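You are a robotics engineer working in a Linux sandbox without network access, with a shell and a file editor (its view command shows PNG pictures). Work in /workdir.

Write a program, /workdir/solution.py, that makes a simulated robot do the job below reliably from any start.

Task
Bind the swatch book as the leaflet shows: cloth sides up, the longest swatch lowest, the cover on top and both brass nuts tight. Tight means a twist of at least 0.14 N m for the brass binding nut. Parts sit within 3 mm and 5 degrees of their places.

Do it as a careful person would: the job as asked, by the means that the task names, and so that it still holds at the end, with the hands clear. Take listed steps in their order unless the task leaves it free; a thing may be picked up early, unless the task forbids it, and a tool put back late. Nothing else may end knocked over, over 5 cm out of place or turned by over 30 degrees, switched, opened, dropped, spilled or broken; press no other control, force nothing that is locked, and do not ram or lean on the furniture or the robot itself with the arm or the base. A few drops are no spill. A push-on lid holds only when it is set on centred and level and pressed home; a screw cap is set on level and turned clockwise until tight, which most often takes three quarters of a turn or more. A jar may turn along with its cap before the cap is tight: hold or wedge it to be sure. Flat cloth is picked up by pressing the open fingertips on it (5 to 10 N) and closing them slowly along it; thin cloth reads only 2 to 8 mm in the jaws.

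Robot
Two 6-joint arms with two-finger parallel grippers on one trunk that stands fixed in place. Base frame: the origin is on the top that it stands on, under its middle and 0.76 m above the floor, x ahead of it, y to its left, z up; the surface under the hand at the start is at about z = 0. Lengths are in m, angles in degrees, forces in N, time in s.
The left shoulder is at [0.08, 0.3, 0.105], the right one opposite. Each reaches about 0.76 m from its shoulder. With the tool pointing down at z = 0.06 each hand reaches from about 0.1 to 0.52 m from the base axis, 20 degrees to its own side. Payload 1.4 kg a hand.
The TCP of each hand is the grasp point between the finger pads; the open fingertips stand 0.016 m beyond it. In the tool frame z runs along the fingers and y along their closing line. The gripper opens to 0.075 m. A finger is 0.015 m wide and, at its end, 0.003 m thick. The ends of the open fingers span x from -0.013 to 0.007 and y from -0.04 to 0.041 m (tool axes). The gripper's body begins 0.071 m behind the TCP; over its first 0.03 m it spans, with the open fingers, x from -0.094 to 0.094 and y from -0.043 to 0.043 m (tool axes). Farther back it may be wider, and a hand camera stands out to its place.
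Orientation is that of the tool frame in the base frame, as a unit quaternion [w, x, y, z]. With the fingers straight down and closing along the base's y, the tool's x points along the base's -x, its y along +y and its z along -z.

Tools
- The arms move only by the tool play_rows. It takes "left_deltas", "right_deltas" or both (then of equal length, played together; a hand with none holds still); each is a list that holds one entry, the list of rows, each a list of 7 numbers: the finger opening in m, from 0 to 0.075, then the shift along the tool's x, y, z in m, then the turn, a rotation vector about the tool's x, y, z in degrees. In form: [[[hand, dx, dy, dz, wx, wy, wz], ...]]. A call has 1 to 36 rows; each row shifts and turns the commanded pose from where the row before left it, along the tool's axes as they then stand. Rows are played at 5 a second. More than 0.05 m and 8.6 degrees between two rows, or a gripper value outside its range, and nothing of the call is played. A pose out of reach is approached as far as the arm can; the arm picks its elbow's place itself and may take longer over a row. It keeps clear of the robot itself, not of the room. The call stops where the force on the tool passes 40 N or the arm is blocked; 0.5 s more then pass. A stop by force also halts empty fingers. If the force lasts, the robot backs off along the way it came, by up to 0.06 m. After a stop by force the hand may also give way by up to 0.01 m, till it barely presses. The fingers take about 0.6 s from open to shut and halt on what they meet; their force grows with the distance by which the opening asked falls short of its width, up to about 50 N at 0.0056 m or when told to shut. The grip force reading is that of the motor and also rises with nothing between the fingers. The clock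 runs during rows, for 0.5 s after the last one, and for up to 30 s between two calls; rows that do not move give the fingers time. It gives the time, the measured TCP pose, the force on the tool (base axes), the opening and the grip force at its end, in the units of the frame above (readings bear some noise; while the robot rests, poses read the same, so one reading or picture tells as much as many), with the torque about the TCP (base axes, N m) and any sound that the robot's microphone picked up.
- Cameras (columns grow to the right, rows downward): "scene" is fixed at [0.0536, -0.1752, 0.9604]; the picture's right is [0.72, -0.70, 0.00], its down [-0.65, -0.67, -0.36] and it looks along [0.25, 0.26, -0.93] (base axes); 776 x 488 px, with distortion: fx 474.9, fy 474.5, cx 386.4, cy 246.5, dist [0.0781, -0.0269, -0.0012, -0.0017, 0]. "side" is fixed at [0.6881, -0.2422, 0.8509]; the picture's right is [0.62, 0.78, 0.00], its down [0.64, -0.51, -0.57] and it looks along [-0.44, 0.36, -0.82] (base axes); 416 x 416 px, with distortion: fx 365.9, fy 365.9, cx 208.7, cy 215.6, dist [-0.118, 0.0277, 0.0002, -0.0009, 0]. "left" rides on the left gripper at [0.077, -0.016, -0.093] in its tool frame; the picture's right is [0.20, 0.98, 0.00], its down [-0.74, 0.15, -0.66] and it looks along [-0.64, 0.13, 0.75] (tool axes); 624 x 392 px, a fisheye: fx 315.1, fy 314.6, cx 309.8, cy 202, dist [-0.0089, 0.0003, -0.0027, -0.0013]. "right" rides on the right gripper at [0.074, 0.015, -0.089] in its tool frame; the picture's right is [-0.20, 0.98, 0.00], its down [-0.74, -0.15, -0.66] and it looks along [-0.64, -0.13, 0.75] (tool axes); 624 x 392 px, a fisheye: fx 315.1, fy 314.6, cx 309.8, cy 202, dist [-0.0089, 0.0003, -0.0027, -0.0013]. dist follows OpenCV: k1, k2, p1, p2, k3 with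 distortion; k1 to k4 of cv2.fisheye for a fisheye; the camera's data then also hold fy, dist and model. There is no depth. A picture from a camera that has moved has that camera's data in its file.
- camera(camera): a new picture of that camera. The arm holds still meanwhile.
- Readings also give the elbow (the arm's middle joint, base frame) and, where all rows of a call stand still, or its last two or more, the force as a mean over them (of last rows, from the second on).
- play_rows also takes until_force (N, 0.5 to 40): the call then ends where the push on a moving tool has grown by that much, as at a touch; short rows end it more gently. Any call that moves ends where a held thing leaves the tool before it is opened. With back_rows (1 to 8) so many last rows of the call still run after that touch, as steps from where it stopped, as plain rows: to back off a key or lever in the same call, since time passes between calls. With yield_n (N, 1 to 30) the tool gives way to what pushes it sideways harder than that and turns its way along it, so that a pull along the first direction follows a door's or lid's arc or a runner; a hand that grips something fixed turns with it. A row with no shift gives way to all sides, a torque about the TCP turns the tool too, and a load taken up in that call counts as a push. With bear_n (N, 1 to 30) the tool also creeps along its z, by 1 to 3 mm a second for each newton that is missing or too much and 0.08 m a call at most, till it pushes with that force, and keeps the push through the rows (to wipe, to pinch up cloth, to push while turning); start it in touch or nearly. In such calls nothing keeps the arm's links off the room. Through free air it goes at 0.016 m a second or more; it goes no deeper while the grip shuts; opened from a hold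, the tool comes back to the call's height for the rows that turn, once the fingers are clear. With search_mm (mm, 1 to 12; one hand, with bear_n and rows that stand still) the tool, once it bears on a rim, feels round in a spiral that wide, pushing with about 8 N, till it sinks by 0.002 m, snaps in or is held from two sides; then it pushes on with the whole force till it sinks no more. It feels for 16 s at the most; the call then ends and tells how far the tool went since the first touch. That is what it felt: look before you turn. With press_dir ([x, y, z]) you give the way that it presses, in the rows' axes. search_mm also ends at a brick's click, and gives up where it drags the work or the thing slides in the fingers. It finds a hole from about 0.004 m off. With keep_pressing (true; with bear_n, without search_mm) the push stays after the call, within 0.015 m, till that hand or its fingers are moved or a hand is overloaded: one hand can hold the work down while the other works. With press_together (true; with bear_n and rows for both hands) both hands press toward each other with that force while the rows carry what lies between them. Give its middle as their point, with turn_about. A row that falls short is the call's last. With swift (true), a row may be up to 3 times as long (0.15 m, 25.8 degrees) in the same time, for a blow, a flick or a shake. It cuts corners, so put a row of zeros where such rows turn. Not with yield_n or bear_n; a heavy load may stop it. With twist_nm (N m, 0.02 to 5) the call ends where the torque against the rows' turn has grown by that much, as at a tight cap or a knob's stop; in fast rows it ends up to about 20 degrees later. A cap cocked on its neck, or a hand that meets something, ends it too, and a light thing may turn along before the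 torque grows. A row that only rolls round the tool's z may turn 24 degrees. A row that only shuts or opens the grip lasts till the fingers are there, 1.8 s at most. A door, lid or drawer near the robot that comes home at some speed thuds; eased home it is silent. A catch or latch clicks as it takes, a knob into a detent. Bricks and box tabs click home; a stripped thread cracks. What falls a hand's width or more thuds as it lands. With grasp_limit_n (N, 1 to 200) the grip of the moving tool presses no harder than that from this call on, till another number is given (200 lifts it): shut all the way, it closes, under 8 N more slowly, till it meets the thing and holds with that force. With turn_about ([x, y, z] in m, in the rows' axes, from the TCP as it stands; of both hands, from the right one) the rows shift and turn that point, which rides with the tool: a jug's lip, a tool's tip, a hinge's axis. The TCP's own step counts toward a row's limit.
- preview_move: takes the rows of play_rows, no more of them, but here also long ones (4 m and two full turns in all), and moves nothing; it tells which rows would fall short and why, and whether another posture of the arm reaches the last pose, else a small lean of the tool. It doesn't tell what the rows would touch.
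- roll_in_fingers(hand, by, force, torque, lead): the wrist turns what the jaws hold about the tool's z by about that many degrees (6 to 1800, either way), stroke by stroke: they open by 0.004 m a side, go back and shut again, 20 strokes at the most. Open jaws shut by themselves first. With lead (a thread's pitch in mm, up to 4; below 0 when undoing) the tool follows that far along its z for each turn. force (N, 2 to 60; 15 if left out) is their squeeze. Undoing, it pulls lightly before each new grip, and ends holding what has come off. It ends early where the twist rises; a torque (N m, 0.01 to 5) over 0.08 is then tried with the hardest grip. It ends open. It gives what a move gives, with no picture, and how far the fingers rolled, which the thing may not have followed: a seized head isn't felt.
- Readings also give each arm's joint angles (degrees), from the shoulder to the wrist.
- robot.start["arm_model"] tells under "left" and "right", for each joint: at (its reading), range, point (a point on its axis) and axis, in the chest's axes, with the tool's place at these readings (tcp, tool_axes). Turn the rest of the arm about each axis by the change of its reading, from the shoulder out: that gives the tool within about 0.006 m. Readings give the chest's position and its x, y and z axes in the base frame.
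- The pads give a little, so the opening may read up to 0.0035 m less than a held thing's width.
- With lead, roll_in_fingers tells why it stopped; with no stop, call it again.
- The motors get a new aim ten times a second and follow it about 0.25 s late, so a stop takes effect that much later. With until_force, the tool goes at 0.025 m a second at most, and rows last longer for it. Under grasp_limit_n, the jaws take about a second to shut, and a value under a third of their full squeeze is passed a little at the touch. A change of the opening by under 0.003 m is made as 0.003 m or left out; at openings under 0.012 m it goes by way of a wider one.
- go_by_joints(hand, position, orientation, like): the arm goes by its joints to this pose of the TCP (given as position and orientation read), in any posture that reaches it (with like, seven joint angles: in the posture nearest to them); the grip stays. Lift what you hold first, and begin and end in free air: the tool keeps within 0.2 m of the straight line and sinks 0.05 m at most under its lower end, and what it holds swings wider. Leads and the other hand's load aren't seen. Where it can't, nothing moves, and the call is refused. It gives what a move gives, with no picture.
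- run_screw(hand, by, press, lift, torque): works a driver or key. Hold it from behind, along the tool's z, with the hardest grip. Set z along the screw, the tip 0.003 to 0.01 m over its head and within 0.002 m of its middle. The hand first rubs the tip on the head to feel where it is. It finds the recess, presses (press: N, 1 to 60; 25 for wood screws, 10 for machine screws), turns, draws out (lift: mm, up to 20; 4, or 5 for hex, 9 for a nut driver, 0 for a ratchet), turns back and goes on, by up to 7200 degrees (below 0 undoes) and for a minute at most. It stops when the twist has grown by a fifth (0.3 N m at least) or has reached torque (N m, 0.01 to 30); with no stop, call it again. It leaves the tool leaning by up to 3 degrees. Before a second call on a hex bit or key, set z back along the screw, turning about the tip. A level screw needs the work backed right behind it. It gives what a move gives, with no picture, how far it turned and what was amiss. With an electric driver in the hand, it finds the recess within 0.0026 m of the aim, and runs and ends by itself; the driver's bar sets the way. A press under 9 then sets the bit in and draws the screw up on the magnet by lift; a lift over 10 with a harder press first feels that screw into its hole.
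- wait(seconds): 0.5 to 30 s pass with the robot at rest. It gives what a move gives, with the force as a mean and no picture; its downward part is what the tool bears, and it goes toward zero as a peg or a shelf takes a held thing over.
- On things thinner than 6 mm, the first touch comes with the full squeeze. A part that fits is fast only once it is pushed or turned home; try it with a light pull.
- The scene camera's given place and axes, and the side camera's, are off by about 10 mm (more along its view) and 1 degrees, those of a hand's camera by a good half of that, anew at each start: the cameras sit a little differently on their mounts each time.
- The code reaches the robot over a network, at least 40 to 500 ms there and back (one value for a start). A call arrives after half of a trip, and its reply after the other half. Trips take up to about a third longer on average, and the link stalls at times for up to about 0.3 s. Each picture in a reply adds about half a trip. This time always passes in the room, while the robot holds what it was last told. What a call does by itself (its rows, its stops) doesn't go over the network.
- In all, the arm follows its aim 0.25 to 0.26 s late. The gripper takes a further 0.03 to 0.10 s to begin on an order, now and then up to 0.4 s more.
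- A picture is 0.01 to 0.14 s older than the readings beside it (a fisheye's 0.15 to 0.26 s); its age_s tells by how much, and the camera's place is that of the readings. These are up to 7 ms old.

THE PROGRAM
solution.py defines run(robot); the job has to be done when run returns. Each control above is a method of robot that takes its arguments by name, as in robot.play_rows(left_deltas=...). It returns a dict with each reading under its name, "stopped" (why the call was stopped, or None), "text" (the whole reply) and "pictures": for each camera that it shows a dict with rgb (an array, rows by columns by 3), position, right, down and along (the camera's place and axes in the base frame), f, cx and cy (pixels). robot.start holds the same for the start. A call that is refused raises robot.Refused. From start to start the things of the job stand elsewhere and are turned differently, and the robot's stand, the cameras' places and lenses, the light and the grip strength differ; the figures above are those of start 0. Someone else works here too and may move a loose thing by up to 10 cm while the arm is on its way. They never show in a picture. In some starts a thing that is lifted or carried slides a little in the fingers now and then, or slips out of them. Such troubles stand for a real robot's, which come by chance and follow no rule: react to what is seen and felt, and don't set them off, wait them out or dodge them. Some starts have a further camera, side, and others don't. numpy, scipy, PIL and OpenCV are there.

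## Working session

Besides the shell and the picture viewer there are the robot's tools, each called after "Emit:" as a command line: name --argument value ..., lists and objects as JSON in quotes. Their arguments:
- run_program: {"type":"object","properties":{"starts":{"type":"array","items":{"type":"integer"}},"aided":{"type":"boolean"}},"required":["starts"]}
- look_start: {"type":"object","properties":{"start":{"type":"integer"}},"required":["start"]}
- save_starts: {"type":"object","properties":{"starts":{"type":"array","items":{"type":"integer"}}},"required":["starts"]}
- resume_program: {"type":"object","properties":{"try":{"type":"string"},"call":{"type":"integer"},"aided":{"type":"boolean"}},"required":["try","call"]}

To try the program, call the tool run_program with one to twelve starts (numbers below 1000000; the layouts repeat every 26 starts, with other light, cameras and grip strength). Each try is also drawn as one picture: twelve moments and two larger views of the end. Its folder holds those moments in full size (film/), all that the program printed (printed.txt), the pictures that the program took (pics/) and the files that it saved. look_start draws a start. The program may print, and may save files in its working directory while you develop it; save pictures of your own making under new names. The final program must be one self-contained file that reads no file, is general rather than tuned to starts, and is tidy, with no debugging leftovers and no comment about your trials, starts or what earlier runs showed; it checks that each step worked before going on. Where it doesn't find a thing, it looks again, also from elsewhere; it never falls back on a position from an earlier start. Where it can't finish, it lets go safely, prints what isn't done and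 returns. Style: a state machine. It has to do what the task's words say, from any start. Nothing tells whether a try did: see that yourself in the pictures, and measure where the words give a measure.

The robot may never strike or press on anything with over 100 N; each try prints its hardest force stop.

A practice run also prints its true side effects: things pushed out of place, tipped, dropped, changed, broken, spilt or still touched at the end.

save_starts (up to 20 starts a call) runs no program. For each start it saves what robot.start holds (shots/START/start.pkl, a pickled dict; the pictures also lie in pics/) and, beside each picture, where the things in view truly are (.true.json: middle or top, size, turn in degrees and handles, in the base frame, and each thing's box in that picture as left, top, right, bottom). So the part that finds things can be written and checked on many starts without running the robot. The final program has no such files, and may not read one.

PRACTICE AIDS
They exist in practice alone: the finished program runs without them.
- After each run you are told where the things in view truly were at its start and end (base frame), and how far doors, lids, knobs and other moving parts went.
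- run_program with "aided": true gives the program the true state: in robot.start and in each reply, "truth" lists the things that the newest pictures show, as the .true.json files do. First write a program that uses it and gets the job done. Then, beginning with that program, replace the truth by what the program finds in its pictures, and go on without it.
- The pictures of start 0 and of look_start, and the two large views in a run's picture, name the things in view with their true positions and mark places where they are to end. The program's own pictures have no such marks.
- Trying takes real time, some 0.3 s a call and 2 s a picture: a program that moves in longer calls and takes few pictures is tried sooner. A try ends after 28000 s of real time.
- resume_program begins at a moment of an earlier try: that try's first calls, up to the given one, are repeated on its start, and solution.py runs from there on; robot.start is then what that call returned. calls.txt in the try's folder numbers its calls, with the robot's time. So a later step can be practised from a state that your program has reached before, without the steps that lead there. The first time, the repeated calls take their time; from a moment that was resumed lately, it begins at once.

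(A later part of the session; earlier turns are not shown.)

Emit:
resume_program --try "023_start124" --call 348 --aided true

```text
start 124: the program ran to its end; ended at 962 s after 145 calls; force stops 0; side effects: wj book nut1 is still touched; picture: runs/026_start124/film.png
truly, at the start (base frame, m): blue canvas swatch middle [0.366, -0.195, 0.015], turned -94.0 degrees; beige canvas swatch middle [0.208, 0.333, 0.015], turned -96.0 degrees; green canvas swatch middle [0.461, 0.307, 0.015], turned -96.0 degrees; yellow canvas swatch middle [0.196, -0.183, 0.015], turned -94.0 degrees; red canvas swatch middle [0.292, 0.324, 0.015], turned -96.0 degrees; grey canvas swatch middle [0.451, -0.201, 0.015], turned -94.0 degrees; teal canvas swatch middle [0.281, -0.189, 0.015], turned -94.0 degrees; orange canvas swatch middle [0.377, 0.315, 0.015], turned -96.0 degrees; swatch book cover middle [0.414, 0.024, 0.015], turned -110.0 degrees; brass binding nut middle [0.2, -0.019, 0.007], turned 90.0 degrees; brass binding nut middle [0.524, -0.084, 0.007], turned 162.0 degrees; swatch rest middle [0.334, 0.32, 0.007], turned -96.0 degrees; rain hood middle [0.36, -0.4, 0.016], turned 0.0 degrees; swatch rest middle [0.323, -0.192, 0.007], turned -94.0 degrees; cracked louver middle [0.23, -0.41, 0.017], turned 0.0 degrees; knurled hood nut middle [0.5, -0.49, 0.012], turned 0.0 degrees
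truly, at the end (base frame, m): blue canvas swatch middle [0.281, 0.061, 0.013], turned -89.0 degrees; beige canvas swatch middle [0.28, 0.067, 0.017], turned -90.0 degrees; green canvas swatch middle [0.281, 0.072, 0.021], turned -90.0 degrees; yellow canvas swatch middle [0.281, 0.078, 0.025], turned -89.0 degrees; red canvas swatch middle [0.281, 0.083, 0.029], turned -90.0 degrees; grey canvas swatch middle [0.28, 0.089, 0.033], turned -90.0 degrees; teal canvas swatch middle [0.28, 0.094, 0.037], turned -90.0 degrees; orange canvas swatch middle [0.28, 0.099, 0.041], turned -89.0 degrees; swatch book cover middle [0.28, 0.105, 0.045], turned -90.0 degrees; brass binding nut middle [0.28, 0.136, 0.054], turned -126.0 degrees; brass binding nut middle [0.484, -0.048, 0.092], turned -162.0 degrees; swatch rest middle [0.414, 0.024, 0.007], turned -110.0 degrees; swatch book leaflet middle [0.664, 0.034, 0.133], turned -90.0 degrees; swatch rest middle [0.323, -0.192, 0.007], turned -94.0 degrees; swatch book back middle [0.281, 0.059, 0.031], turned -90.0 degrees; swatch rest middle [0.334, 0.32, 0.007], turned -96.0 degrees
0.] [ 516. -175.   97.] [ 4  0 -1]
45>67 in 3 dz -5 [15. 33. 67. 66. 90. -0.] [ 476. -186.   94.] [5 1 0] [5 1 0] [5 1 0]
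67>45 in 3 dz 4 [15. 45. 44. 76. 90. -0.] [ 517. -175.  102.] [4 0 0] [3 0 0] [3 0 0]
to dz -2 [15. 45. 45. 75. 90. -0.] [ 516. -175.   96.] [ 4  0 -1]
45>100 in 9 dz -1 [ 15.   8. 100.  57.  90.  -0.] [ 376. -213.   97.] [ 6  2 -2] [ 6  2 -2] [ 6  2 -2]
100>45 in 9 dz 4 [15. 46. 42. 77. 90.  0.] [ 518. -174.  102.] [3 0 0] [3 0 0] [ 3  0 -1]
to dz 1 [15. 51. 34. 80. 90.  0.] [ 528. -171.   99.] [ 1 -1 -2]
35>57 in 7 dz -4 [15. 38. 57. 70. 90. -0.] [ 497. -180.   95.] [ 4  1 -1] [ 4  1 -1] [ 4  1 -1]
57>35 in 7 dz 4 [15. 52. 31. 82. 90. -0.] [ 528. -172.  100.] [ 1  0 -2] [ 0  0 -2] [ 0  0 -2]
to dz 1 [15. 52. 32. 81. 90.  0.] [ 529. -172.   99.] [ 0  0 -2]
35>57 in 3 dz -2 [15. 39. 57. 69. 90. -0.] [ 496. -180.   92.] [ -4  -3 -11] [ 5  0 -1] [ 5  0 -1]
57>35 in 3 dz -4 [15. 53. 32. 82. 90. -0.] [ 527. -172.   93.] [10  3 12] [ 1  0 -2] [ 1  0 -1]
to dz -4 [15. 51. 35. 79. 90.  0.] [ 527. -172.   94.] [ 2  0 -2]
35>90 in 9 dz -5 [15. 16. 90. 59. 90.  0.] [ 411. -203.   93.] [ 6  2 -1] [ 6  2 -1] [ 6  2 -1]
90>35 in 9 dz -0 [15. 51. 33. 81. 90.  0.] [ 527. -172.  100.] [6 3 7] [ 1  1 -2] [ 1  1 -2]
to dz -0 [15. 57. 22. 86. 90.  0.] [ 533. -170.   97.] [-4 -2 -4]
28>50 in 7 dz -0 [15. 42. 50. 72. 90. -0.] [ 505. -177.   93.] [-19  -7 -29] [ -7  -2 -15] [ 4  1 -1]
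50>28 in 7 dz -7 [15. 57. 24. 86. 90.  0.] [ 532. -170.   93.] [11  3 19] [1 0 3] [-4 -1 -5]
to dz 3 [15. 54. 27. 83. 90. -0.] [ 534. -170.  103.] [-4 -1 -4]
28>50 in 11 dz -9 [15. 43. 50. 74. 90. -0.] [ 506. -177.   90.] [ 2 -1 -2] [ 3  0 -1] [ 3  0 -1]
50>28 in 11 dz -2 [15. 57. 24. 86. 90.  0.] [ 532. -170.   94.] [2 0 4] [-4 -2 -4] [-4 -2 -4]
to dz -2 [15. 56. 25. 85. 90.  0.] [ 533. -170.   96.] [-5 -2 -5]
28>50 in 3 dz 2 [15. 42. 49. 72. 90.  0.] [ 506. -177.  100.] [-27  -7 -38] [-20  -6 -30] [ -8  -3 -16]
50>28 in 3 dz -2 [15. 56. 25. 85. 90.  0.] [ 532. -169.   89.] [19  4 32] [19  3 31] [10  1 16]
to dz -9 [15. 46. 45. 75. 90.  0.] [ 514. -175.   88.] [ 2  0 -1]
45 sideways dz 3 [30. 46. 43. 76. 90. -0.] [468. -56. 101.] [ 5  2 -1] [ 5  2 -1] [ 5  2 -1]
to dz -2 [15. 51. 35. 80. 90. -0.] [ 527. -173.   95.] [ 1  1 -1]
35 sideways dz -2 [30. 51. 35. 80. 90. -0.] [479. -50. 101.] [ 4  0 -1] [ 3  0 -3] [ 3  0 -2]
to dz -5 [15. 56. 25. 84. 90.  0.] [ 532. -171.   92.] [-3 -1 -4]
28 sideways dz -0 [30. 56. 24. 84. 90. -0.] [485. -46.  97.] [-2 -2 -5] [-2 -2 -5] [-2 -2 -5]
```

```bash
cd /workdir && n=$(grep -n "SETBACK" runs/023_start112/log.txt | head -1 | cut -d: -f1); sed -n "$((n-38)),+42p" runs/023_start112/log.txt | cut -c1-215; n=$(grep -n "SETBACK" runs/023_start104/log.txt | head -1 | cut -d: -f1); sed -n "$((n-4)),+14p" runs/023_start104/log.txt | cut -c1-200
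```

```text
    plan right (449.8 -86.9 15.6 yaw -70.2 tilt 0.0 0.0) R 8  over 6
 370.1 #226 grasp [5] right
    measure (456.6 -108.2 13.5 yaw -70.7 tilt 0.0 0.0) spine:18/18 near:33/34 far:34/34 hole 0:16/20 hole 1:6/20 end:14/14 TRUE(459 -108 15 yaw -71 tilt 0)
 378.4 #231 line_up [5] right
    held  [-1.4 -0.1 1.6 | -0.9 -0.0 0.2] at [205.7 164.4 56.3 | -1.2 -0.3 19.0] spine:17/18 near:21/21 far:25/25 hole 0:12/20 hole 1:10/20 end:11/14 op 54.7 TRUE(454 -111 92 yaw -71 tilt 0)
    held  [-1.3 0.0 1.7 | -1.0 -0.1 0.1] at [-29.8 -60.4 38.5 | -0.3 -0.3 -0.3] spine:14/18 near:21/21 far:25/25 hole 0:9/20 hole 1:12/20 end:14/14 op 54.7 TRUE(220 121 69 yaw -90 tilt 1)
    book (279.2 113.5 0.0 yaw -90.0 tilt 0.0 0.0) back [-1.0 2.5 0.0 | 0.0 0.0 0.3] | post 0:32/32 post 1:31/32 BACK(281 60 yaw -90)
 384.3 #235 thread [5] right
    held  [-1.3 -0.0 1.7 | -1.0 -0.0 0.2] at [1.0 -0.2 27.5 | -0.3 -0.2 -0.2] spine:18/18 near:21/21 far:24/25 hole 0:10/20 hole 1:10/20 end:14/14 op 54.7 TRUE(282 91 60 yaw -90 tilt 1)
    book (279.2 113.5 0.0 yaw -90.0 tilt 0.0 0.0) back [-1.0 2.5 0.0 | 0.0 0.0 0.3] | post 0:0/0 post 1:0/0 BACK(281 60 yaw -90)
    settled [-0.1 -0.3 -2.0 | -0.1 0.1 -0.1] trim [-0.09 -0.22  0.44 -0.56  0.05 -0.08]
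    held  [-1.3 -0.1 1.7 | -0.9 0.0 0.2] at [-0.2 0.2 26.5 | 0.3 0.5 0.0] spine:18/18 near:21/21 far:24/25 hole 0:10/20 hole 1:11/20 end:14/14 op 54.7 TRUE(283 92 59 yaw -90 tilt 1)
    held  [-1.3 -0.1 1.7 | -0.9 0.0 0.2] at [-0.2 1.2 26.6 | 0.5 0.7 -0.2] spine:18/18 near:21/21 far:25/25 hole 0:10/20 hole 1:11/20 end:13/14 op 54.7 TRUE(284 92 59 yaw -90 tilt 2)
    held  [-1.3 -0.1 1.7 | -0.9 0.0 0.2] at [1.2 0.3 28.4 | 0.1 0.1 -0.1] spine:18/18 near:21/21 far:24/25 hole 0:11/20 hole 1:11/20 end:13/14 op 54.7 TRUE(283 91 61 yaw -90 tilt 1)
    book (279.2 113.5 0.0 yaw -90.0 tilt 0.0 0.0) back [-1.0 2.5 0.0 | 0.0 0.0 0.3] | post 0:0/0 post 1:0/0 BACK(281 60 yaw -90)
    settled [-0.1 -0.6 1.2 | 0.2 0.0 0.1] trim [-0.12 -0.17  0.08 -0.32  0.01 -0.14]
    held  [-1.3 -0.0 1.7 | -1.0 0.0 0.2] at [-1.2 0.4 26.5 | 0.4 0.7 -0.0] spine:18/18 near:21/21 far:24/25 hole 0:10/20 hole 1:7/20 end:14/14 op 54.7 TRUE(284 93 59 yaw -90 tilt 1)
    held  [-1.3 -0.1 1.7 | -1.0 0.0 0.2] at [-0.7 1.5 26.6 | 0.4 0.6 -0.2] spine:18/18 near:21/21 far:24/25 hole 0:10/20 hole 1:8/20 end:14/14 op 54.7 TRUE(284 93 59 yaw -90 tilt 1)
    held  [-1.3 -0.0 1.7 | -0.9 0.0 0.2] at [-3.1 1.1 31.1 | 0.2 0.4 0.0] spine:18/18 near:21/21 far:25/25 hole 0:10/20 hole 1:9/20 end:14/14 op 54.7 TRUE(284 95 63 yaw -90 tilt 1)
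    book (279.2 113.5 0.0 yaw -90.0 tilt 0.0 0.0) back [-1.0 2.5 0.0 | 0.0 0.0 0.3] | post 0:0/0 post 1:0/0 BACK(281 60 yaw -90)
    settled [0.8 -0.4 0.0 | -0.1 0.1 0.1] trim [-0.04 -0.12 -0.41  0.    0.08 -0.09]
    held  [-1.3 -0.0 1.7 | -1.1 -0.0 0.2] at [-4.0 0.8 26.4 | 0.1 0.2 0.0] spine:18/18 near:21/21 far:25/25 hole 0:10/20 hole 1:9/20 end:14/14 op 54.7 TRUE(285 95 59 yaw -90 tilt 1)
    held  [-1.3 -0.0 1.7 | -1.1 -0.0 0.2] at [-3.9 1.3 26.4 | 0.1 0.5 -0.1] spine:18/18 near:21/21 far:25/25 hole 0:10/20 hole 1:8/20 end:13/14 op 54.7 TRUE(284 96 59 yaw -90 tilt 1)
    held  [-1.3 -0.1 1.7 | -1.1 -0.0 0.2] at [1.7 1.1 31.5 | 0.0 0.2 -0.2] spine:18/18 near:21/21 far:25/25 hole 0:10/20 hole 1:7/20 end:14/14 op 54.7 TRUE(283 91 63 yaw -90 tilt 1)
    book (279.2 113.5 0.0 yaw -90.0 tilt 0.0 0.0) back [-1.0 2.5 0.0 | 0.0 0.0 0.3] | post 0:0/0 post 1:0/0 BACK(281 60 yaw -90)
    settled [-0.4 -0.3 -0.3 | 0.0 0.1 -0.1] trim [-0.04 -0.21 -0.23 -0.11  0.06 -0.05]
    held  [-1.3 -0.0 1.7 | -1.0 -0.0 0.2] at [2.2 0.5 26.4 | 0.3 0.7 0.0] spine:18/18 near:21/21 far:25/25 hole 0:10/20 hole 1:8/20 end:13/14 op 54.7 TRUE(283 90 59 yaw -90 tilt 1)
    held  [-1.3 -0.0 1.7 | -1.0 -0.0 0.2] at [1.6 1.1 26.3 | 0.4 0.7 -0.2] spine:18/18 near:21/21 far:25/25 hole 0:11/20 hole 1:8/20 end:14/14 op 54.7 TRUE(283 91 59 yaw -90 tilt 1)
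    held  [-1.3 -0.1 1.7 | -1.0 -0.0 0.2] at [-1.0 -0.6 33.0 | 0.2 0.6 -0.1] spine:18/18 near:21/21 far:25/25 hole 0:10/20 hole 1:8/20 end:14/14 op 54.7 TRUE(283 92 65 yaw -90 tilt 1)
    book (279.2 113.5 0.0 yaw -90.0 tilt 0.0 0.0) back [-1.0 2.5 0.0 | 0.0 0.0 0.3] | post 0:0/0 post 1:0/0 BACK(281 60 yaw -90)
    settled [-1.0 -0.2 0.9 | -0.0 0.2 -0.1] trim [-0.   -0.22  0.14 -0.29  0.17 -0.03]
    held  [-1.3 -0.0 1.7 | -1.0 -0.0 0.2] at [-0.9 -1.1 26.7 | 0.5 0.7 -0.0] spine:18/18 near:21/21 far:25/25 hole 0:10/20 hole 1:9/20 end:14/14 op 54.7 TRUE(282 93 59 yaw -90 tilt 2)
    held  [-1.3 -0.0 1.7 | -1.1 -0.0 0.2] at [-0.4 -0.6 26.5 | 0.6 0.7 -0.2] spine:18/18 near:21/21 far:25/25 hole 0:10/20 hole 1:8/20 end:14/14 op 54.7 TRUE(282 93 59 yaw -90 tilt 2)
    held  [-1.3 -0.1 1.7 | -1.0 0.0 0.2] at [-1.1 2.5 32.9 | 0.3 0.4 -0.1] spine:18/18 near:21/21 far:24/25 hole 0:10/20 hole 1:8/20 end:14/14 op 54.7 TRUE(284 94 65 yaw -90 tilt 1)
    book (279.2 113.5 0.0 yaw -90.0 tilt 0.0 0.0) back [-1.0 2.5 0.0 | 0.0 0.0 0.3] | post 0:0/0 post 1:0/0 BACK(281 60 yaw -90)
    settled [-0.5 0.3 1.4 | 0.1 0.1 -0.1] trim [ 0.01 -0.38  0.44 -0.45  0.14 -0.09]
    held  [-1.3 0.0 1.7 | -1.0 0.1 0.1] at [0.0 2.8 26.6 | 0.4 0.5 -0.0] spine:18/18 near:21/21 far:23/25 hole 0:13/20 hole 1:8/20 end:14/14 op 54.7 TRUE(286 92 59 yaw -90 tilt 1)
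    held  [-1.3 0.0 1.7 | -1.0 0.1 0.1] at [-0.8 3.3 26.6 | 0.5 0.6 -0.2] spine:18/18 near:21/21 far:21/25 hole 0:15/20 hole 1:8/20 end:14/14 op 54.7 TRUE(285 93 59 yaw -90 tilt 2)
  SETBACK it does not go onto the posts
 463.6 #298 recover [5] right
 465.0 #299 set_down [5] right
    held  [-1.3 0.1 1.8 | -1.3 0.1 0.1] at [0.6 2.3 57.1 | 0.2 0.6 -0.2] spine:17/18 near:21/21 far:24/25 hole 0:12/20 hole 1:15/20 end:14/14 op 54.7 TRUE(284 91 89 yaw -90 tilt 1)
    held  [-1.3 -0.1 1.8 | -1.3 0.0 0.3] at [-23.8 -130.5 45.1 | -0.1 0.2 -44.7] spine:18/18 near:14/20 far:24/25 hole 0:11/20 hole 1:10/20 end:14/14 op 54.7 TRUE(136 121 73 yaw -135 tilt 1)
 498.0 #311 choose [8] left
    plan left (269.4 -0.6 17.0 yaw 89.7 tilt 0.0 0.0) R 0 via stopover over 0
 498.0 #314 approach [8] left
    seen 
  SETBACK it is not where it was seen
 501.1 #316 recover [8] left
    seen 
 503.6 #319 choose [8] left
    plan left (448.9 72.5 17.0 yaw -100.9 tilt 0.0 0.0) S 15  over 0
 503.6 #320 approach [8] left
    seen 86@(446,69,17,-101)
    measure (444.8 61.9 14.9 yaw -101.4 tilt 0.0 0.0) spine:17/18 near:25/25 far:25/25 hole 0:18/20 hole 1:20/20 end:14/14 TRUE(443 63 15 yaw -102 tilt 0)
    plan left (446.0 68.3 16.9 yaw -101.4 tilt 0.0 0.0) S 15  over 0
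 507.6 #323 grasp [8] left
    measure (443.5 59.9 15.0 yaw -101.6 tilt 0.0 0.0) spine:18/18 near:25/25 far:25/25 hole 0:9/20 hole 1:20/20 end:14/14 TRUE(443 63 15 yaw -102 tilt 0)
```

```bash
cd /workdir && python3 - <<'E'
import glob,re
tot=bad=0
for f in sorted(glob.glob('runs/019_*/log.txt')+glob.glob('runs/020_*/log.txt')+glob.glob('runs/023_*/log.txt')):
    st=None
    for l in open(f):
        if m:=re.match(r' *[\d.]+ #(\d+) (\w+) \[(\d+)\] (\w+)',l): n,st,k,side=m[1],m[2],int(m[3]),m[4]
        if st=='line_up' and l.startswith('    book'):
            P={int(a):(int(b),int(c)) for a,b,c in re.findall(r'post (\d):(\d+)/(\d+)',l)}; need=[0,1] if k<9 else [k-9]
            ok=sum(v[0] for v in P.values())/max(1,sum(v[1] for v in P.values()))>.65 and min(P[i][0] for i in need)>14
            tot+=1
            if not ok: bad+=1; print(f[5:17],n,k,side,P)
print(tot,bad)
E
```

```text
019_start56/ 179 1 left {0: (20, 32), 1: (21, 32)}
019_start56/ 478 10 left {1: (16, 32)}
019_start57/ 386 9 left {0: (18, 32), 1: (17, 32)}
019_start57/ 470 10 left {1: (17, 32)}
019_start58/ 610 10 left {1: (18, 32)}
019_start62/ 348 10 left {1: (20, 32)}
019_start64/ 401 10 left {1: (18, 32)}
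019_start67/ 34 0 right {0: (0, 0), 1: (18, 22)}
019_start70/ 275 8 left {0: (16, 32), 1: (24, 32)}
019_start76/ 368 9 left {0: (20, 32), 1: (20, 32)}
020_start84/ 420 9 left {0: (18, 32), 1: (0, 32)}
023_start105 49 0 left {0: (13, 17), 1: (14, 16)}
023_start124 368 10 left {1: (9, 32)}
388 13
```

```bash
cd /workdir && cat build.sh && wc -l src/*.py && cat src/a_head.py && cat src/d_arm.py
```

```text
#!/bin/bash
cd /workdir; cat src/*.py > dev/lib.py; cat dev/lib.py "$@" > solution.py; python3 -m py_compile solution.py && wc -l solution.py
  230 src/a_head.py
  160 src/b_picture.py
  174 src/c_find.py
  353 src/d_arm.py
  149 src/e_parts.py
  629 src/f_binder.py
 1695 total
"""Bind the canvas swatch book: swatches, longest first, then the cover and the two nuts."""
from contextlib import suppress
from dataclasses import dataclass, replace
from functools import partial
from itertools import chain, product
from operator import attrgetter, itemgetter

import cv2
import numpy as np
from scipy.spatial.transform import Rotation

MM = 0.001
DEG = np.pi / 180


# --------------------------------------------------------------------------------------------
# Poses are 4 x 4 matrices. A twist is a rotation vector followed by a shift.
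# --------------------------------------------------------------------------------------------

def pose(axes=None, origin=(0, 0, 0)):
    result = np.eye(4)
    if axes is not None:
        result[:3, :3] = axes
    result[:3, 3] = origin
    return result


def twist(vector):
    return pose(cv2.Rodrigues(np.array(vector[:3], float))[0], vector[3:])


def untwist(frame):
    return np.r_[Rotation.from_matrix(frame[:3, :3]).as_rotvec(), frame[:3, 3]]


def shift(x=0.0, y=0.0, z=0.0):
    return pose(None, (x, y, z))


def turn(x=0.0, y=0.0, z=0.0):
    return twist((x, y, z, 0, 0, 0))


def inverse(frame):
    return pose(frame[:3, :3].T, -frame[:3, :3].T @ frame[:3, 3])


def carry(frame, points):
    return np.asarray(points, float) @ frame[:3, :3].T + frame[:3, 3]


def flat(x, y, z, yaw):
    return shift(x, y, z) @ turn(z=yaw)


def yaw_of(frame):
    return np.arctan2(frame[1, 0], frame[0, 0])


def tilt_of(frame):
    return np.arccos(np.clip(frame[2, 2], -1, 1))


def levelled(frame, z):
    return flat(frame[0, 3], frame[1, 3], z, yaw_of(frame))


def apart(one, other):
    return np.linalg.norm((one - other)[:2, 3])


def angle_between(one, other):
    return np.arccos(np.clip((np.sum(one[:3, :3] * other[:3, :3]) - 1) / 2, -1, 1))


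def unit(vector):
    return vector / np.linalg.norm(vector)


def wrapped(angle):
    return (angle + np.pi) % (2 * np.pi) - np.pi


def adjoint(frame):
    """The matrix that takes a twist from the frame's own axes to its parent's."""
    axes, origin = frame[:3, :3], frame[:3, 3]
    return np.block([[axes, np.zeros((3, 3))], [np.cross(origin, axes.T).T, axes]])


def spread(tilt, yaw, across, height):
    """The covariance of a twist with these standard deviations."""
    return np.diag(np.square([tilt, tilt, yaw, across, across, height]))


def blend(start, end, share):
    step = untwist(inverse(start) @ end)
    return start @ twist(step * share)


# --------------------------------------------------------------------------------------------
# The kit. A plate's frame lies in its top face, midway between its holes, with x to its free
# end. The jig's frame lies on the table, midway between its posts, with x along the book.
# --------------------------------------------------------------------------------------------

LENGTHS = [length * MM for length in (175, 164, 153, 142, 131, 120, 109, 98, 87)]
WIDTH, THICKNESS, LABEL = 55 * MM, 4 * MM, 9.5 * MM
HOLES, HOLE_RADIUS, SPINE = (-24 * MM, 24 * MM), 3.5 * MM, -37 * MM
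EDGES = "near", "far", "spine", "end"
POST_TOP, POST_RADIUS, BACK_TOP, REST_TOP = 57 * MM, 2.8 * MM, 11 * MM, 13 * MM
NUT_RADIUS, NUT_HEIGHT, NUT_HEAD, NUT_BORE = 10.4 * MM, 14 * MM, 9 * MM, 3.1 * MM
THREAD_PITCH, THREAD_TURNS = 1 * MM, 5.6
JIG_MIDDLE = 53.25 * MM
BENCH = (0.0, 0.62), (-0.38, 0.64)
LEAFLET_FOOT, LEAFLET_LEAN, LEAFLET_END = 0.53, 0.5, (0.235, 0.27)

FINGER_EDGES = np.array([[4.23, 0.25, 17.18], [-7.57, -0.34, 14.56], [-55.45, 2.44, -39.83],
                         [5.78, 2.55, 16.25], [5.87, 7.42, -11.16], [6.0, 21.48, -45.13]]) * MM
FINGERTIP, WIDE_OPEN, TRAVEL = 16 * MM, 75 * MM, 100 * MM
HAND = np.array(list(product((-0.094, 0.094), (-0.043, 0.043), (-0.071, -0.12))))
WRIST, WRIST_BULGE = np.array([(0, 0, -0.165), (0, 0, -0.24)]), np.array([[0.125], [0.09]])
DOWNWARD, PADS, LEVEL = pose(np.diag([-1.0, 1.0, -1.0])), shift(z=10 * MM), np.eye(3)[:2]
ROUGHLY = spread(3 * DEG, 3 * DEG, 0.02, 0.015)
NEAR, FAR = 0.28, 0.6


# --------------------------------------------------------------------------------------------
# Outlines: what a camera at `eye` sees of a thing, as named runs of points with tangents.
# --------------------------------------------------------------------------------------------

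def stack_top(layers):
    return BACK_TOP + layers * THICKNESS


def line(start, end, count, margin=2 * MM):
    start, end = np.array(start, float), np.array(end, float)
    length = np.linalg.norm(end - start)
    along = (end - start) / length
    steps = np.linspace(margin, length - margin, count)[:, None]
    return np.hstack([start + steps * along, np.tile(along, (count, 1))])


def arc(centre, radius, count, middle=0.0, span=2 * np.pi):
    angle = middle + ((np.arange(count) + 0.5) / count - 0.5) * span
    cos, sin, zero = np.cos(angle), np.sin(angle), np.zeros(count)
    return np.c_[np.array(centre) + radius * np.c_[cos, sin, zero], -sin, cos, zero]


def cylinder_sides(x, radius, low, high, eye, count):
    away = np.arctan2(-eye[1], x - eye[0])
    touch = np.pi / 2 + np.arcsin(min(1.0, radius / max(np.hypot(eye[1], x - eye[0]), MM)))
    feet = [(x + radius * np.cos(angle), radius * np.sin(angle)) for angle in (away - touch, away + touch)]
    return np.vstack([line((*foot, low), (*foot, high), count, MM) for foot in feet]), away


def plate_outline(length, eye, with_end=True):
    end, half = SPINE + length, WIDTH / 2
    count = round(length / (3.5 * MM))
    runs = {"spine": line((SPINE, half, 0), (SPINE, -half, 0), 18),
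            "near": line((SPINE, -half, 0), (end, -half, 0), count),
            "far": line((end, half, 0), (SPINE, half, 0), count),
            "hole 0": arc((HOLES[0], 0, 0), HOLE_RADIUS, 20),
            "hole 1": arc((HOLES[1], 0, 0), HOLE_RADIUS, 20)}
    if with_end:
        runs["end"] = line((end, -half, 0), (end, half, 0), 14)
    return runs


def cover_outline(eye):
    """The cover's sides are as dark as its top, so of those that face the eye the lower edge shows."""
    runs = plate_outline(LENGTHS[-1], eye)
    for run in (runs[name] for name in EDGES):
        run[:, 2] -= THICKNESS * (np.cross(eye - run[0, :3], run[0, 3:])[2] > 0)
    return runs


def jig_outline(eye):
    inner, rails, board = np.array([[91.15, 29.6, 10.1], [103.2, 39.95, 10.1], [104.9, 43.0, 5.5]]) * MM
    middle = np.array([JIG_MIDDLE, 0, 0])
    runs = {"inner": [], "outer": []}
    for axis, count in ((0, 16), (1, 40)):
        for sign in (1, -1):
            out = sign * (eye - middle)[axis]
            outermost = max((rails, board, board * (1, 1, 0)),
                            key=lambda edge: (edge[axis] - out) / (eye[2] - edge[2]))
            for name, edge in (("inner", inner), ("outer", outermost)):
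                ends = np.tile(edge, (2, 1))
                ends[:, axis] *= sign
                ends[0, 1 - axis] *= -1
                runs[name].append(line(*(ends + middle), count, 4 * MM))
    return {name: np.vstack(parts) for name, parts in runs.items()}


def posts_outline(layers, indices, eye):
    """Against the dark cover the bright posts look thicker."""
    runs, glare = {}, 0.3 * MM * (layers == len(LENGTHS))
    for index in indices:
        sides, away = cylinder_sides(HOLES[index], POST_RADIUS + glare, stack_top(layers), POST_TOP - 3 * MM, eye, 12)
        tip = arc((HOLES[index], 0, POST_TOP), 2.05 * MM + glare, 8, away, 2.4)
        runs[f"post {index}"] = np.vstack([sides, tip])
    return runs


def nut_outline(eye):
    """The nut's frame lies in its top face."""
    sides, away = cylinder_sides(0, NUT_RADIUS, -NUT_HEAD, 0, eye, 4)
    return {"rim": arc((0, 0, 0), NUT_RADIUS, 48), "bore": arc((0, 0, 0), NUT_BORE, 20),
            "wall": np.vstack([sides, arc((0, 0, -NUT_HEAD), NUT_RADIUS, 14, away + np.pi, 110 * DEG)])}


def finger_outline(opening, eye):
    corner = FINGER_EDGES + (0, opening / 2, 0)
    run = np.vstack([line(corner[0], corner[1], 6, 1.5 * MM), line(corner[1], corner[2], 20, 3 * MM),
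                     line(corner[3], corner[4], 12, 1.5 * MM), line(corner[4], corner[5], 20, 3 * MM),
                     line(corner[0], corner[3], 2, 0.5 * MM)])
    return {"one": run, "other": run * (1, -1, 1, 1, -1, 1)}


def box_edges(x_range, y_range, z_range):
    """Points along the top and bottom rims of a box."""
    corners = [(x_range[0], y_range[0]), (x_range[1], y_range[0]), (x_range[1], y_range[1]), (x_range[0], y_range[1])]
    return np.vstack([line((*corners[i - 1], z), (*corners[i], z), 12, 0)[:, :3] for i in range(4) for z in z_range])


def patch(x_range, half_width):
    """Points that cover a level rectangle."""
    xs, ys = (np.linspace(low, high, int((high - low) / (8 * MM)) + 2)
              for low, high in (x_range, (-half_width, half_width)))
    return np.array([(x, y, 0) for x in xs for y in ys])


# --------------------------------------------------------------------------------------------
# An arm: kinematics, calibration from what its camera sees, and motion
# --------------------------------------------------------------------------------------------

class Setback(Exception):
    """A step did not work as meant."""


def lifted(tool):
    """The pose at travelling height, or above."""
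    return shift(z=max(0.0, TRAVEL - tool[2, 3])) @ tool


class Arm:
    JOINTS = [0, 1, 3, 4, 5, 6]
    # Calibration: joint offsets, joint sag per lever, camera mount, the jig's x, y and yaw.
    PRIOR = np.r_[np.zeros(6), 0, -0.03, -0.02, -0.15, -0.25, 0, np.zeros(9)]
    PRIOR_SPREAD = np.r_[0.009, 0.015, 0.015, 0.04, 0.04, 0.04, 1e-6, 0.04, 0.04, 0.1, 0.15, 1e-6,
                         [0.008] * 3, [0.006] * 3, 0.02, 0.02, 0.03]
    FRICTION = 0.2 * DEG
    AHEAD, FOLDED = np.radians((0, 25, 75, 80, 90, 0)), np.radians((0, -20, 95, 85, 90, 0))
    PLAY = spread(0.12 * DEG, 0.12 * DEG, 0.6 * MM, 0.4 * MM)

    def __init__(self, robot, side):
        self.robot, self.side = robot, side
        start = robot.start
        model = start["arm_model"][side]
        chest = pose(np.array(start["chest axes"]).T, start["chest position"])
        self.home = np.radians(model["at"])[self.JOINTS]
        self.limits = np.radians(model["range"])[self.JOINTS]
        self.points = carry(chest, np.array(model["point"])[self.JOINTS])
        axes = np.array(model["axis"])[self.JOINTS] @ chest[:3, :3].T
        self.axes = axes / np.linalg.norm(axes, axis=1, keepdims=True)
        self.home_tool = chest @ pose(Rotation.from_matrix(np.array(model["tool_axes"]).T).as_matrix(), model["tcp"])
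        self.parked = self.FOLDED + (60 * DEG * np.sign(self.points[0, 1] * self.axes[0, 2]), 0, 0, 0, 0, 0)
        self.take(start)
        self.command = self.read_tool
        self.trim = np.zeros(6)
        self.jaws = self.sent_jaws = WIDE_OPEN
        self.stopped, self.caution = False, 0.0
        self.nominal_mount = inverse(self.read_tool) @ camera_pose(start["pictures"][side])
        self.sightings, self.mount_fits, self.first_jig = [], [], None
        self.adopt(self.PRIOR)

    # Kinematics

    def chain(self, joints):
        """The tool's pose, and each joint's twist in the base frame."""
        frame, twists = np.eye(4), np.empty((6, 6))
        for index, (point, axis, angle) in enumerate(zip(self.points, self.axes, joints - self.home)):
            (x, y, z), (a, b, c) = frame[:3, :3] @ point + frame[:3, 3], frame[:3, :3] @ axis
            twists[:, index] = a, b, c, y * c - z * b, z * a - x * c, x * b - y * a
            rotation = cv2.Rodrigues(axis * angle)[0]
            frame = frame @ pose(rotation, point - rotation @ point)
        return frame @ self.home_tool, twists

    def levers(self, joints):
        tool, twists = self.chain(joints)
        x, y, _ = carry(tool, (-0.04, 0, -0.12))
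        return twists[5] + twists[0] * y - twists[1] * x

    def true_chain(self, joints, levers=None):
        levers = self.levers(joints) if levers is None else levers
        tool, twists = self.chain(joints + self.calibration[:6] + self.calibration[6:12] * levers)
        twists[3:] += self.datum_lever @ twists[:3]
        return self.datum @ tool, twists

    def solve(self, goal, joints, chain=None):
        """Joints near the given ones that put the tool at the goal, and how far they miss it."""
        joints, scale = joints.copy(), np.repeat([0.2, 1.0], 3)
        for _ in range(25):
            tool, twists = (chain or self.true_chain)(joints)
            error = untwist(inverse(tool) @ goal) * scale
            if np.linalg.norm(error) < 2e-5:
                break
            jacobian = (adjoint(inverse(tool)) @ twists) * scale[:, None]
            step = np.linalg.solve(jacobian.T @ jacobian + 2e-5 * np.eye(6), jacobian.T @ error)
            joints += step * min(1.0, 0.4 / (np.abs(step).max() + 1e-9))
        return joints, np.linalg.norm(error)

    def outward(self, frame):
        """The level way from the arm's base to a frame."""
        return (frame[:3, 3] - self.points[0]) * (1, 1, 0)

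    def overreach(self, tool):
        """How far hand and wrist stand out past the leaflet, which leans back, or what stands upright to its right."""
        x, y, z = np.vstack([carry(tool, HAND), carry(tool, WRIST) + WRIST_BULGE * unit(self.outward(tool))]).T
        lean = 0 if self.first_jig is None else np.interp(self.jig[1, 3] - y, LEAFLET_END, (LEAFLET_LEAN, 0))
        return max(0.0, *(x + self.caution - LEAFLET_FOOT - lean * z))

    def rough_posture(self, goal):
        bearing = np.arctan2(*self.outward(goal @ shift(-0.044, 0, -0.185))[1::-1])
        roll = wrapped(yaw_of(goal) - bearing - np.pi)
        return np.r_[bearing * np.sign(self.axes[0, 2]), np.radians([25, 80, 70, 90]), roll * np.sign(self.axes[5, 2])]

    def posture(self, goal):
        """The elbow-up joints for a tool pose, and the angle by which they keep off their limits."""
        joints, miss = self.solve(goal, self.rough_posture(goal))
        room = np.minimum(joints - self.limits[:, 0], self.limits[:, 1] - joints) - (0, 0, 12 * DEG, 0, 0, 0)
        return joints, room.min() if miss < 0.5 * MM else -np.inf

    def reaches(self, *goals, margin=2 * DEG):
        return (all(abs(self.rough_posture(goal)[5]) < self.limits[5, 1] + 15 * DEG for goal in goals)
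                and all(self.posture(goal)[1] > margin for goal in goals))

    # Calibration

    @property
    def mount(self):
        return self.nominal_mount @ twist(self.calibration[12:18])

    @property
    def jig(self):
        x, y, yaw = self.calibration[18:]
        return self.first_jig @ flat(x, y, 0, yaw)

    @property
    def jig_sights(self):
        return sum(sighting[-1] is None for sighting in self.sightings)

    @property
    def tool(self):
        return self.true_chain(self.joints)[0]

    def eye_at(self, joints):
        return self.true_chain(joints)[0] @ self.mount

    def learn_mount(self, picture):
        """Find the camera's place on the hand from the fingers in its picture."""
        outline, guess = partial(finger_outline, self.opening), inverse(self.nominal_mount)
        lever = adjoint(self.nominal_mount)
        doubt = lever @ np.diag(self.PRIOR_SPREAD[12:18] ** 2) @ lever.T
        starts = [picture.best_shift(outline, shift(z=depth) @ guess, guess[:2, :3], 11 * MM, MM, picture.lens)
                  for depth in np.arange(-15, 16, 6) * MM]
        fit = max((picture.fit(outline, guess, doubt, 6, picture.lens, start) for start in starts), key=Fit.count)
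        if min(fit.share("one"), fit.share("other")) < 0.6:
            return False
        self.mount_fits.append((untwist(guess @ inverse(fit.in_camera)), lever.T @ fit.information @ lever))
        self.calibrate()
        return True

    def learn(self, picture, fit, height=None):
        """Calibrate with a sight of the jig, or of a thing that lies level at a known height."""
        noise = np.linalg.inv(fit.information + np.linalg.inv(spread(0.5, 0.5, 0.1, 0.1))) + self.PLAY
        if height is not None:
            noise += spread(0.15 * DEG, 1.0, 1.0, 0.3 * MM)
        joints = picture.joints
        self.sightings.append((joints, self.levers(joints), fit.in_camera, np.linalg.inv(noise), height))
        self.calibrate()
        picture.eye = self.eye_at(joints)

    def adopt(self, calibration):
        """Take on a calibration. Its datum: with the arm straight ahead, the TCP is where it is read."""
        self.calibration, levers = calibration, self.levers(self.AHEAD)
        tool, twists = self.chain(self.AHEAD + calibration[:6] + calibration[6:12] * levers)
        self.datum = shift(*(self.chain(self.AHEAD)[0] - tool)[:3, 3])
        self.datum_lever = adjoint(self.datum)[3:, :3]
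        moves = -(adjoint(shift(*-tool[:3, 3])) @ twists)[3:]
        self.datum_moves = np.hstack([moves, moves * levers])

    def calibrate(self):
        for _ in range(3):
            normal = np.diag(self.PRIOR_SPREAD ** -2)
            gradient = normal @ (self.calibration - self.PRIOR)
            for value, information in self.mount_fits:
                normal[12:18, 12:18] += information
                gradient[12:18] += information @ (self.calibration[12:18] - value)
            for joints, levers, in_camera, information, height in self.sightings:
                tool, twists = self.true_chain(joints, levers)
                seen = tool @ self.mount @ in_camera
                error = untwist(inverse(self.jig if height is None else levelled(seen, height)) @ seen)
                moves = np.hstack([twists, twists * levers])
                moves[3:] += self.datum_moves
                jig_moves = -np.eye(6)[:, [3, 4, 2]] * (height is None)
                jacobian = np.hstack([adjoint(inverse(seen)) @ moves, adjoint(inverse(in_camera)), jig_moves])
                weight = information / max(1.0, np.sqrt(error @ information @ error / 12))
                normal += jacobian.T @ weight @ jacobian
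                gradient += jacobian.T @ weight @ error
            self.adopt(self.calibration - np.linalg.solve(normal, gradient))

    # Readings

    def take(self, reply):
        side = self.side
        w, x, y, z = reply[f"{side}_orientation"]
        self.read_tool = pose(Rotation.from_quat([x, y, z, w]).as_matrix(), reply[f"{side}_position"])
        rough = np.radians(reply[f"{side}_joint angles"])[self.JOINTS]
        self.joints = self.solve(self.read_tool, rough, self.chain)[0]
        self.opening = reply[f"{side}_opening"]
        self.force = np.array(reply.get(f"{side}_mean force", reply[f"{side}_wrist_force"]))
        self.reply = reply

    def picture_from(self, data):
        """A picture of the hand's camera, with the hand itself masked out."""
        picture = Picture(data, self.eye_at(self.joints))
        picture.joints = self.joints
        camera = inverse(self.mount)
        bodies = [box_edges((-0.09, 0.012), (-0.07, 0.07), (-0.1, -0.066))]
        corner = FINGER_EDGES + (0, self.opening / 2, 0)
        base = np.vstack([(6 * MM, self.opening / 2, -0.056), corner[5] + [(0, 2 * MM, -9 * MM), (-0.05, 0, -0.02)]])
        for part in (corner[[0, 1, 2, 3, 4]], np.vstack([corner[[1, 2, 4, 5]], base])):
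            bodies += [part, part * (1, -1, 1)]
        picture.clear = picture.without(*(carry(camera, body) for body in bodies))
        return picture

    def look(self):
        return self.picture_from(self.robot.camera(camera=self.side)["pictures"][self.side])

    # Motion

    def row(self, start, end):
        step = untwist(inverse(start) @ end)
        return [float(value) for value in (self.jaws, *step[3:], *np.degrees(step[:3]))]

    def play(self, poses, hold, **options):
        """Set the jaws, then lead the command through these poses (as read); tell whether it got to the last."""
        frames = [self.command] * (1 if self.jaws == self.sent_jaws else 2)
        most = 20 * DEG if options.get("swift") else 8.4 * DEG
        for goal in poses:
            last, step = frames[-1], untwist(inverse(frames[-1]) @ goal)
            count = max(1, int(np.ceil(max(np.linalg.norm(step[:3]) / most, np.linalg.norm(step[3:]) / 0.045))))
            frames += [blend(last, goal, (index + 1) / count) for index in range(count)]
        frames += frames[-1:] * hold
        return all(self.play_rows(frames[first:first + 37], **options) for first in range(0, len(frames) - 1, 36))

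    def play_rows(self, frames, **options):
        rows = [self.row(start, end) for start, end in zip(frames, frames[1:])]
        self.take(self.robot.play_rows(**{f"{self.side}_deltas": [rows]}, **options))
        self.command, self.sent_jaws = frames[-1], self.jaws
        self.stopped = bool(self.reply["stopped"] or "out of reach" in self.reply["text"])
        self.caution += 8 * MM * ("leant on" in self.reply["text"])
        lag = untwist(inverse(self.command) @ self.read_tool)
        lags = np.linalg.norm(lag[3:]) > 0.025 or np.linalg.norm(lag[:3]) > 6 * DEG
        at_ease = self.tool[2, 3] > TRAVEL - 0.02 and self.joints[2] > 60 * DEG
        if self.stopped or (lags and at_ease):
            self.resync()
        return not (self.stopped or lags)

    def resync(self):
        """Infer the command from where the arm rests."""
        self.command = self.chain(self.joints + self.trim)[0]

    def follow(self, path, hold=1, **options):
        """Move along a path of joints, leading each by what its friction would make it trail."""
        poses = []
        for last, joints in zip([self.joints] + path, path):
            lead = self.trim + self.FRICTION * np.clip((joints - last) / (0.1 * DEG), -1, 1)
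            poses.append(self.chain(np.clip(joints + lead, *(self.limits + (DEG, -DEG)).T))[0])
        return self.play(poses, hold, **options)

    def retrim(self, joints):
        self.trim = np.clip(self.trim + 0.4 * (joints - self.joints), -1.5 * DEG, 1.5 * DEG)

    def straight(self, *goals, step=0.02, angle=8.01 * DEG):
        """The path of joints for straight lines through true tool poses."""
        path, last = [self.joints], self.tool
        for goal in goals:
            way = untwist(inverse(last) @ goal)
            count = max(1, int(np.ceil(max(np.linalg.norm(way[:3]) / angle, np.linalg.norm(way[3:]) / step))))
            for index in range(count):
                path.append(self.solve(blend(last, goal, (index + 1) / count), path[-1])[0])
            last = goal
        return path[1:]

    def curve(self, first, final):
        """The path of joints round the arm's base, with the tool's height changing evenly, clear of the leaflet."""
        start, goal = self.true_chain(first)[0], self.true_chain(final)[0]
        steps = max(np.abs(final - first).max() / (6.5 * DEG), np.linalg.norm((goal - start)[:3, 3]) / 0.028) + 1
        path, allowed = [], (self.overreach(start), self.overreach(goal))
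        for share in np.linspace(0, 1, int(steps) + 2)[1:]:
            share -= 0.3 * np.sin(2 * np.pi * share) / (2 * np.pi)
            joints = first + share * (final - first)
            frame = self.true_chain(joints)[0]
            frame[2, 3] = max(frame[2, 3], start[2, 3] + share * (goal[2, 3] - start[2, 3]))
            frame[0, 3] = min(frame[0, 3], max(start[0, 3], goal[0, 3], LEAFLET_FOOT - 0.08))
            frame[0, 3] -= max(0.0, self.overreach(frame) - np.interp(share, (0, 1), allowed))
            path.append(self.solve(frame, joints)[0])
        return path

    def route(self, *postures):
        """The path of joints through free air to these postures; a low hand rises first, a parked one turns in."""
        path = [self.joints]
        if self.tool[2, 3] < TRAVEL - 0.015:
            path += self.straight(lifted(self.tool))
        for posture in (self.FOLDED,) * self.is_parked + postures:
            path += self.curve(path[-1], posture)
        return path[1:]

    def sketch(self, *postures, short_rows=0):
        """The route to these postures as rows for a preview: up to nine long ones, then the short last ones."""
        path = self.route(*postures)
        split = max(0, len(path) - short_rows)
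        path = path[:split][::-(split // 9 + 1)][::-1] + path[split:]
        poses = [self.chain(joints + self.trim)[0] for joints in path]
        return [self.row(start, end) for start, end in zip([self.command] + poses, poses)]

    def travel(self, path, hold):
        if not self.follow(path, hold):
            raise Setback(f"the {self.side} arm was stopped: {self.reply['stopped'] or 'it fell short'}")

    def glide(self, *goals, step=0.02, hold=1):
        self.travel(self.straight(*goals, step=step), hold)

    def swing(self, *postures):
        self.travel(self.route(*postures), 2)
        self.retrim(postures[-1])

    def swing_to(self, goal):
        self.swing(self.posture(goal)[0])

    def look_from(self, posture):
        """A picture from this posture, or from as near to it as the arm gets."""
        with suppress(Setback):
            self.swing(posture)
        return self.look()

    def rise(self, step=8 * MM):
        """Lift the hand to its travelling height; aslant, toward open ground, if the robot itself is in the way."""
        try:
            self.glide(lifted(self.tool), step=step)
        except Setback:
            if "would meet" not in self.reply["text"]:
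                raise
            self.glide(shift(*0.03 * unit((0.25, 0, 0) - self.outward(self.tool))) @ lifted(self.tool), step=step)

    @property
    def is_parked(self):
        return bool(np.abs(self.joints - self.parked).max() < 5 * DEG)

    def park(self):
        if not self.is_parked:
            self.swing(self.FOLDED, self.parked)

    def miss(self, goal):
        return np.linalg.norm(untwist(inverse(self.tool) @ goal) * (0.03, 0.03, 0.03, 1, 1, 0.5))

    def settle(self, goal, tolerance=0.6 * MM, tries=4):
        """Nudge the tool, in free air, until it rests on the goal."""
        for _ in range(tries):
            if self.miss(goal) < tolerance:
                break
            self.glide(goal)
            self.retrim(self.solve(goal, self.joints)[0])

    def set_jaws(self, opening, **options):
        self.jaws, self.sent_jaws = opening, None
        self.play([], 0, **options)

    def let_go(self, opening):
        strained = self.stopped
        self.set_jaws(opening)
        if strained:
            self.resync()
```

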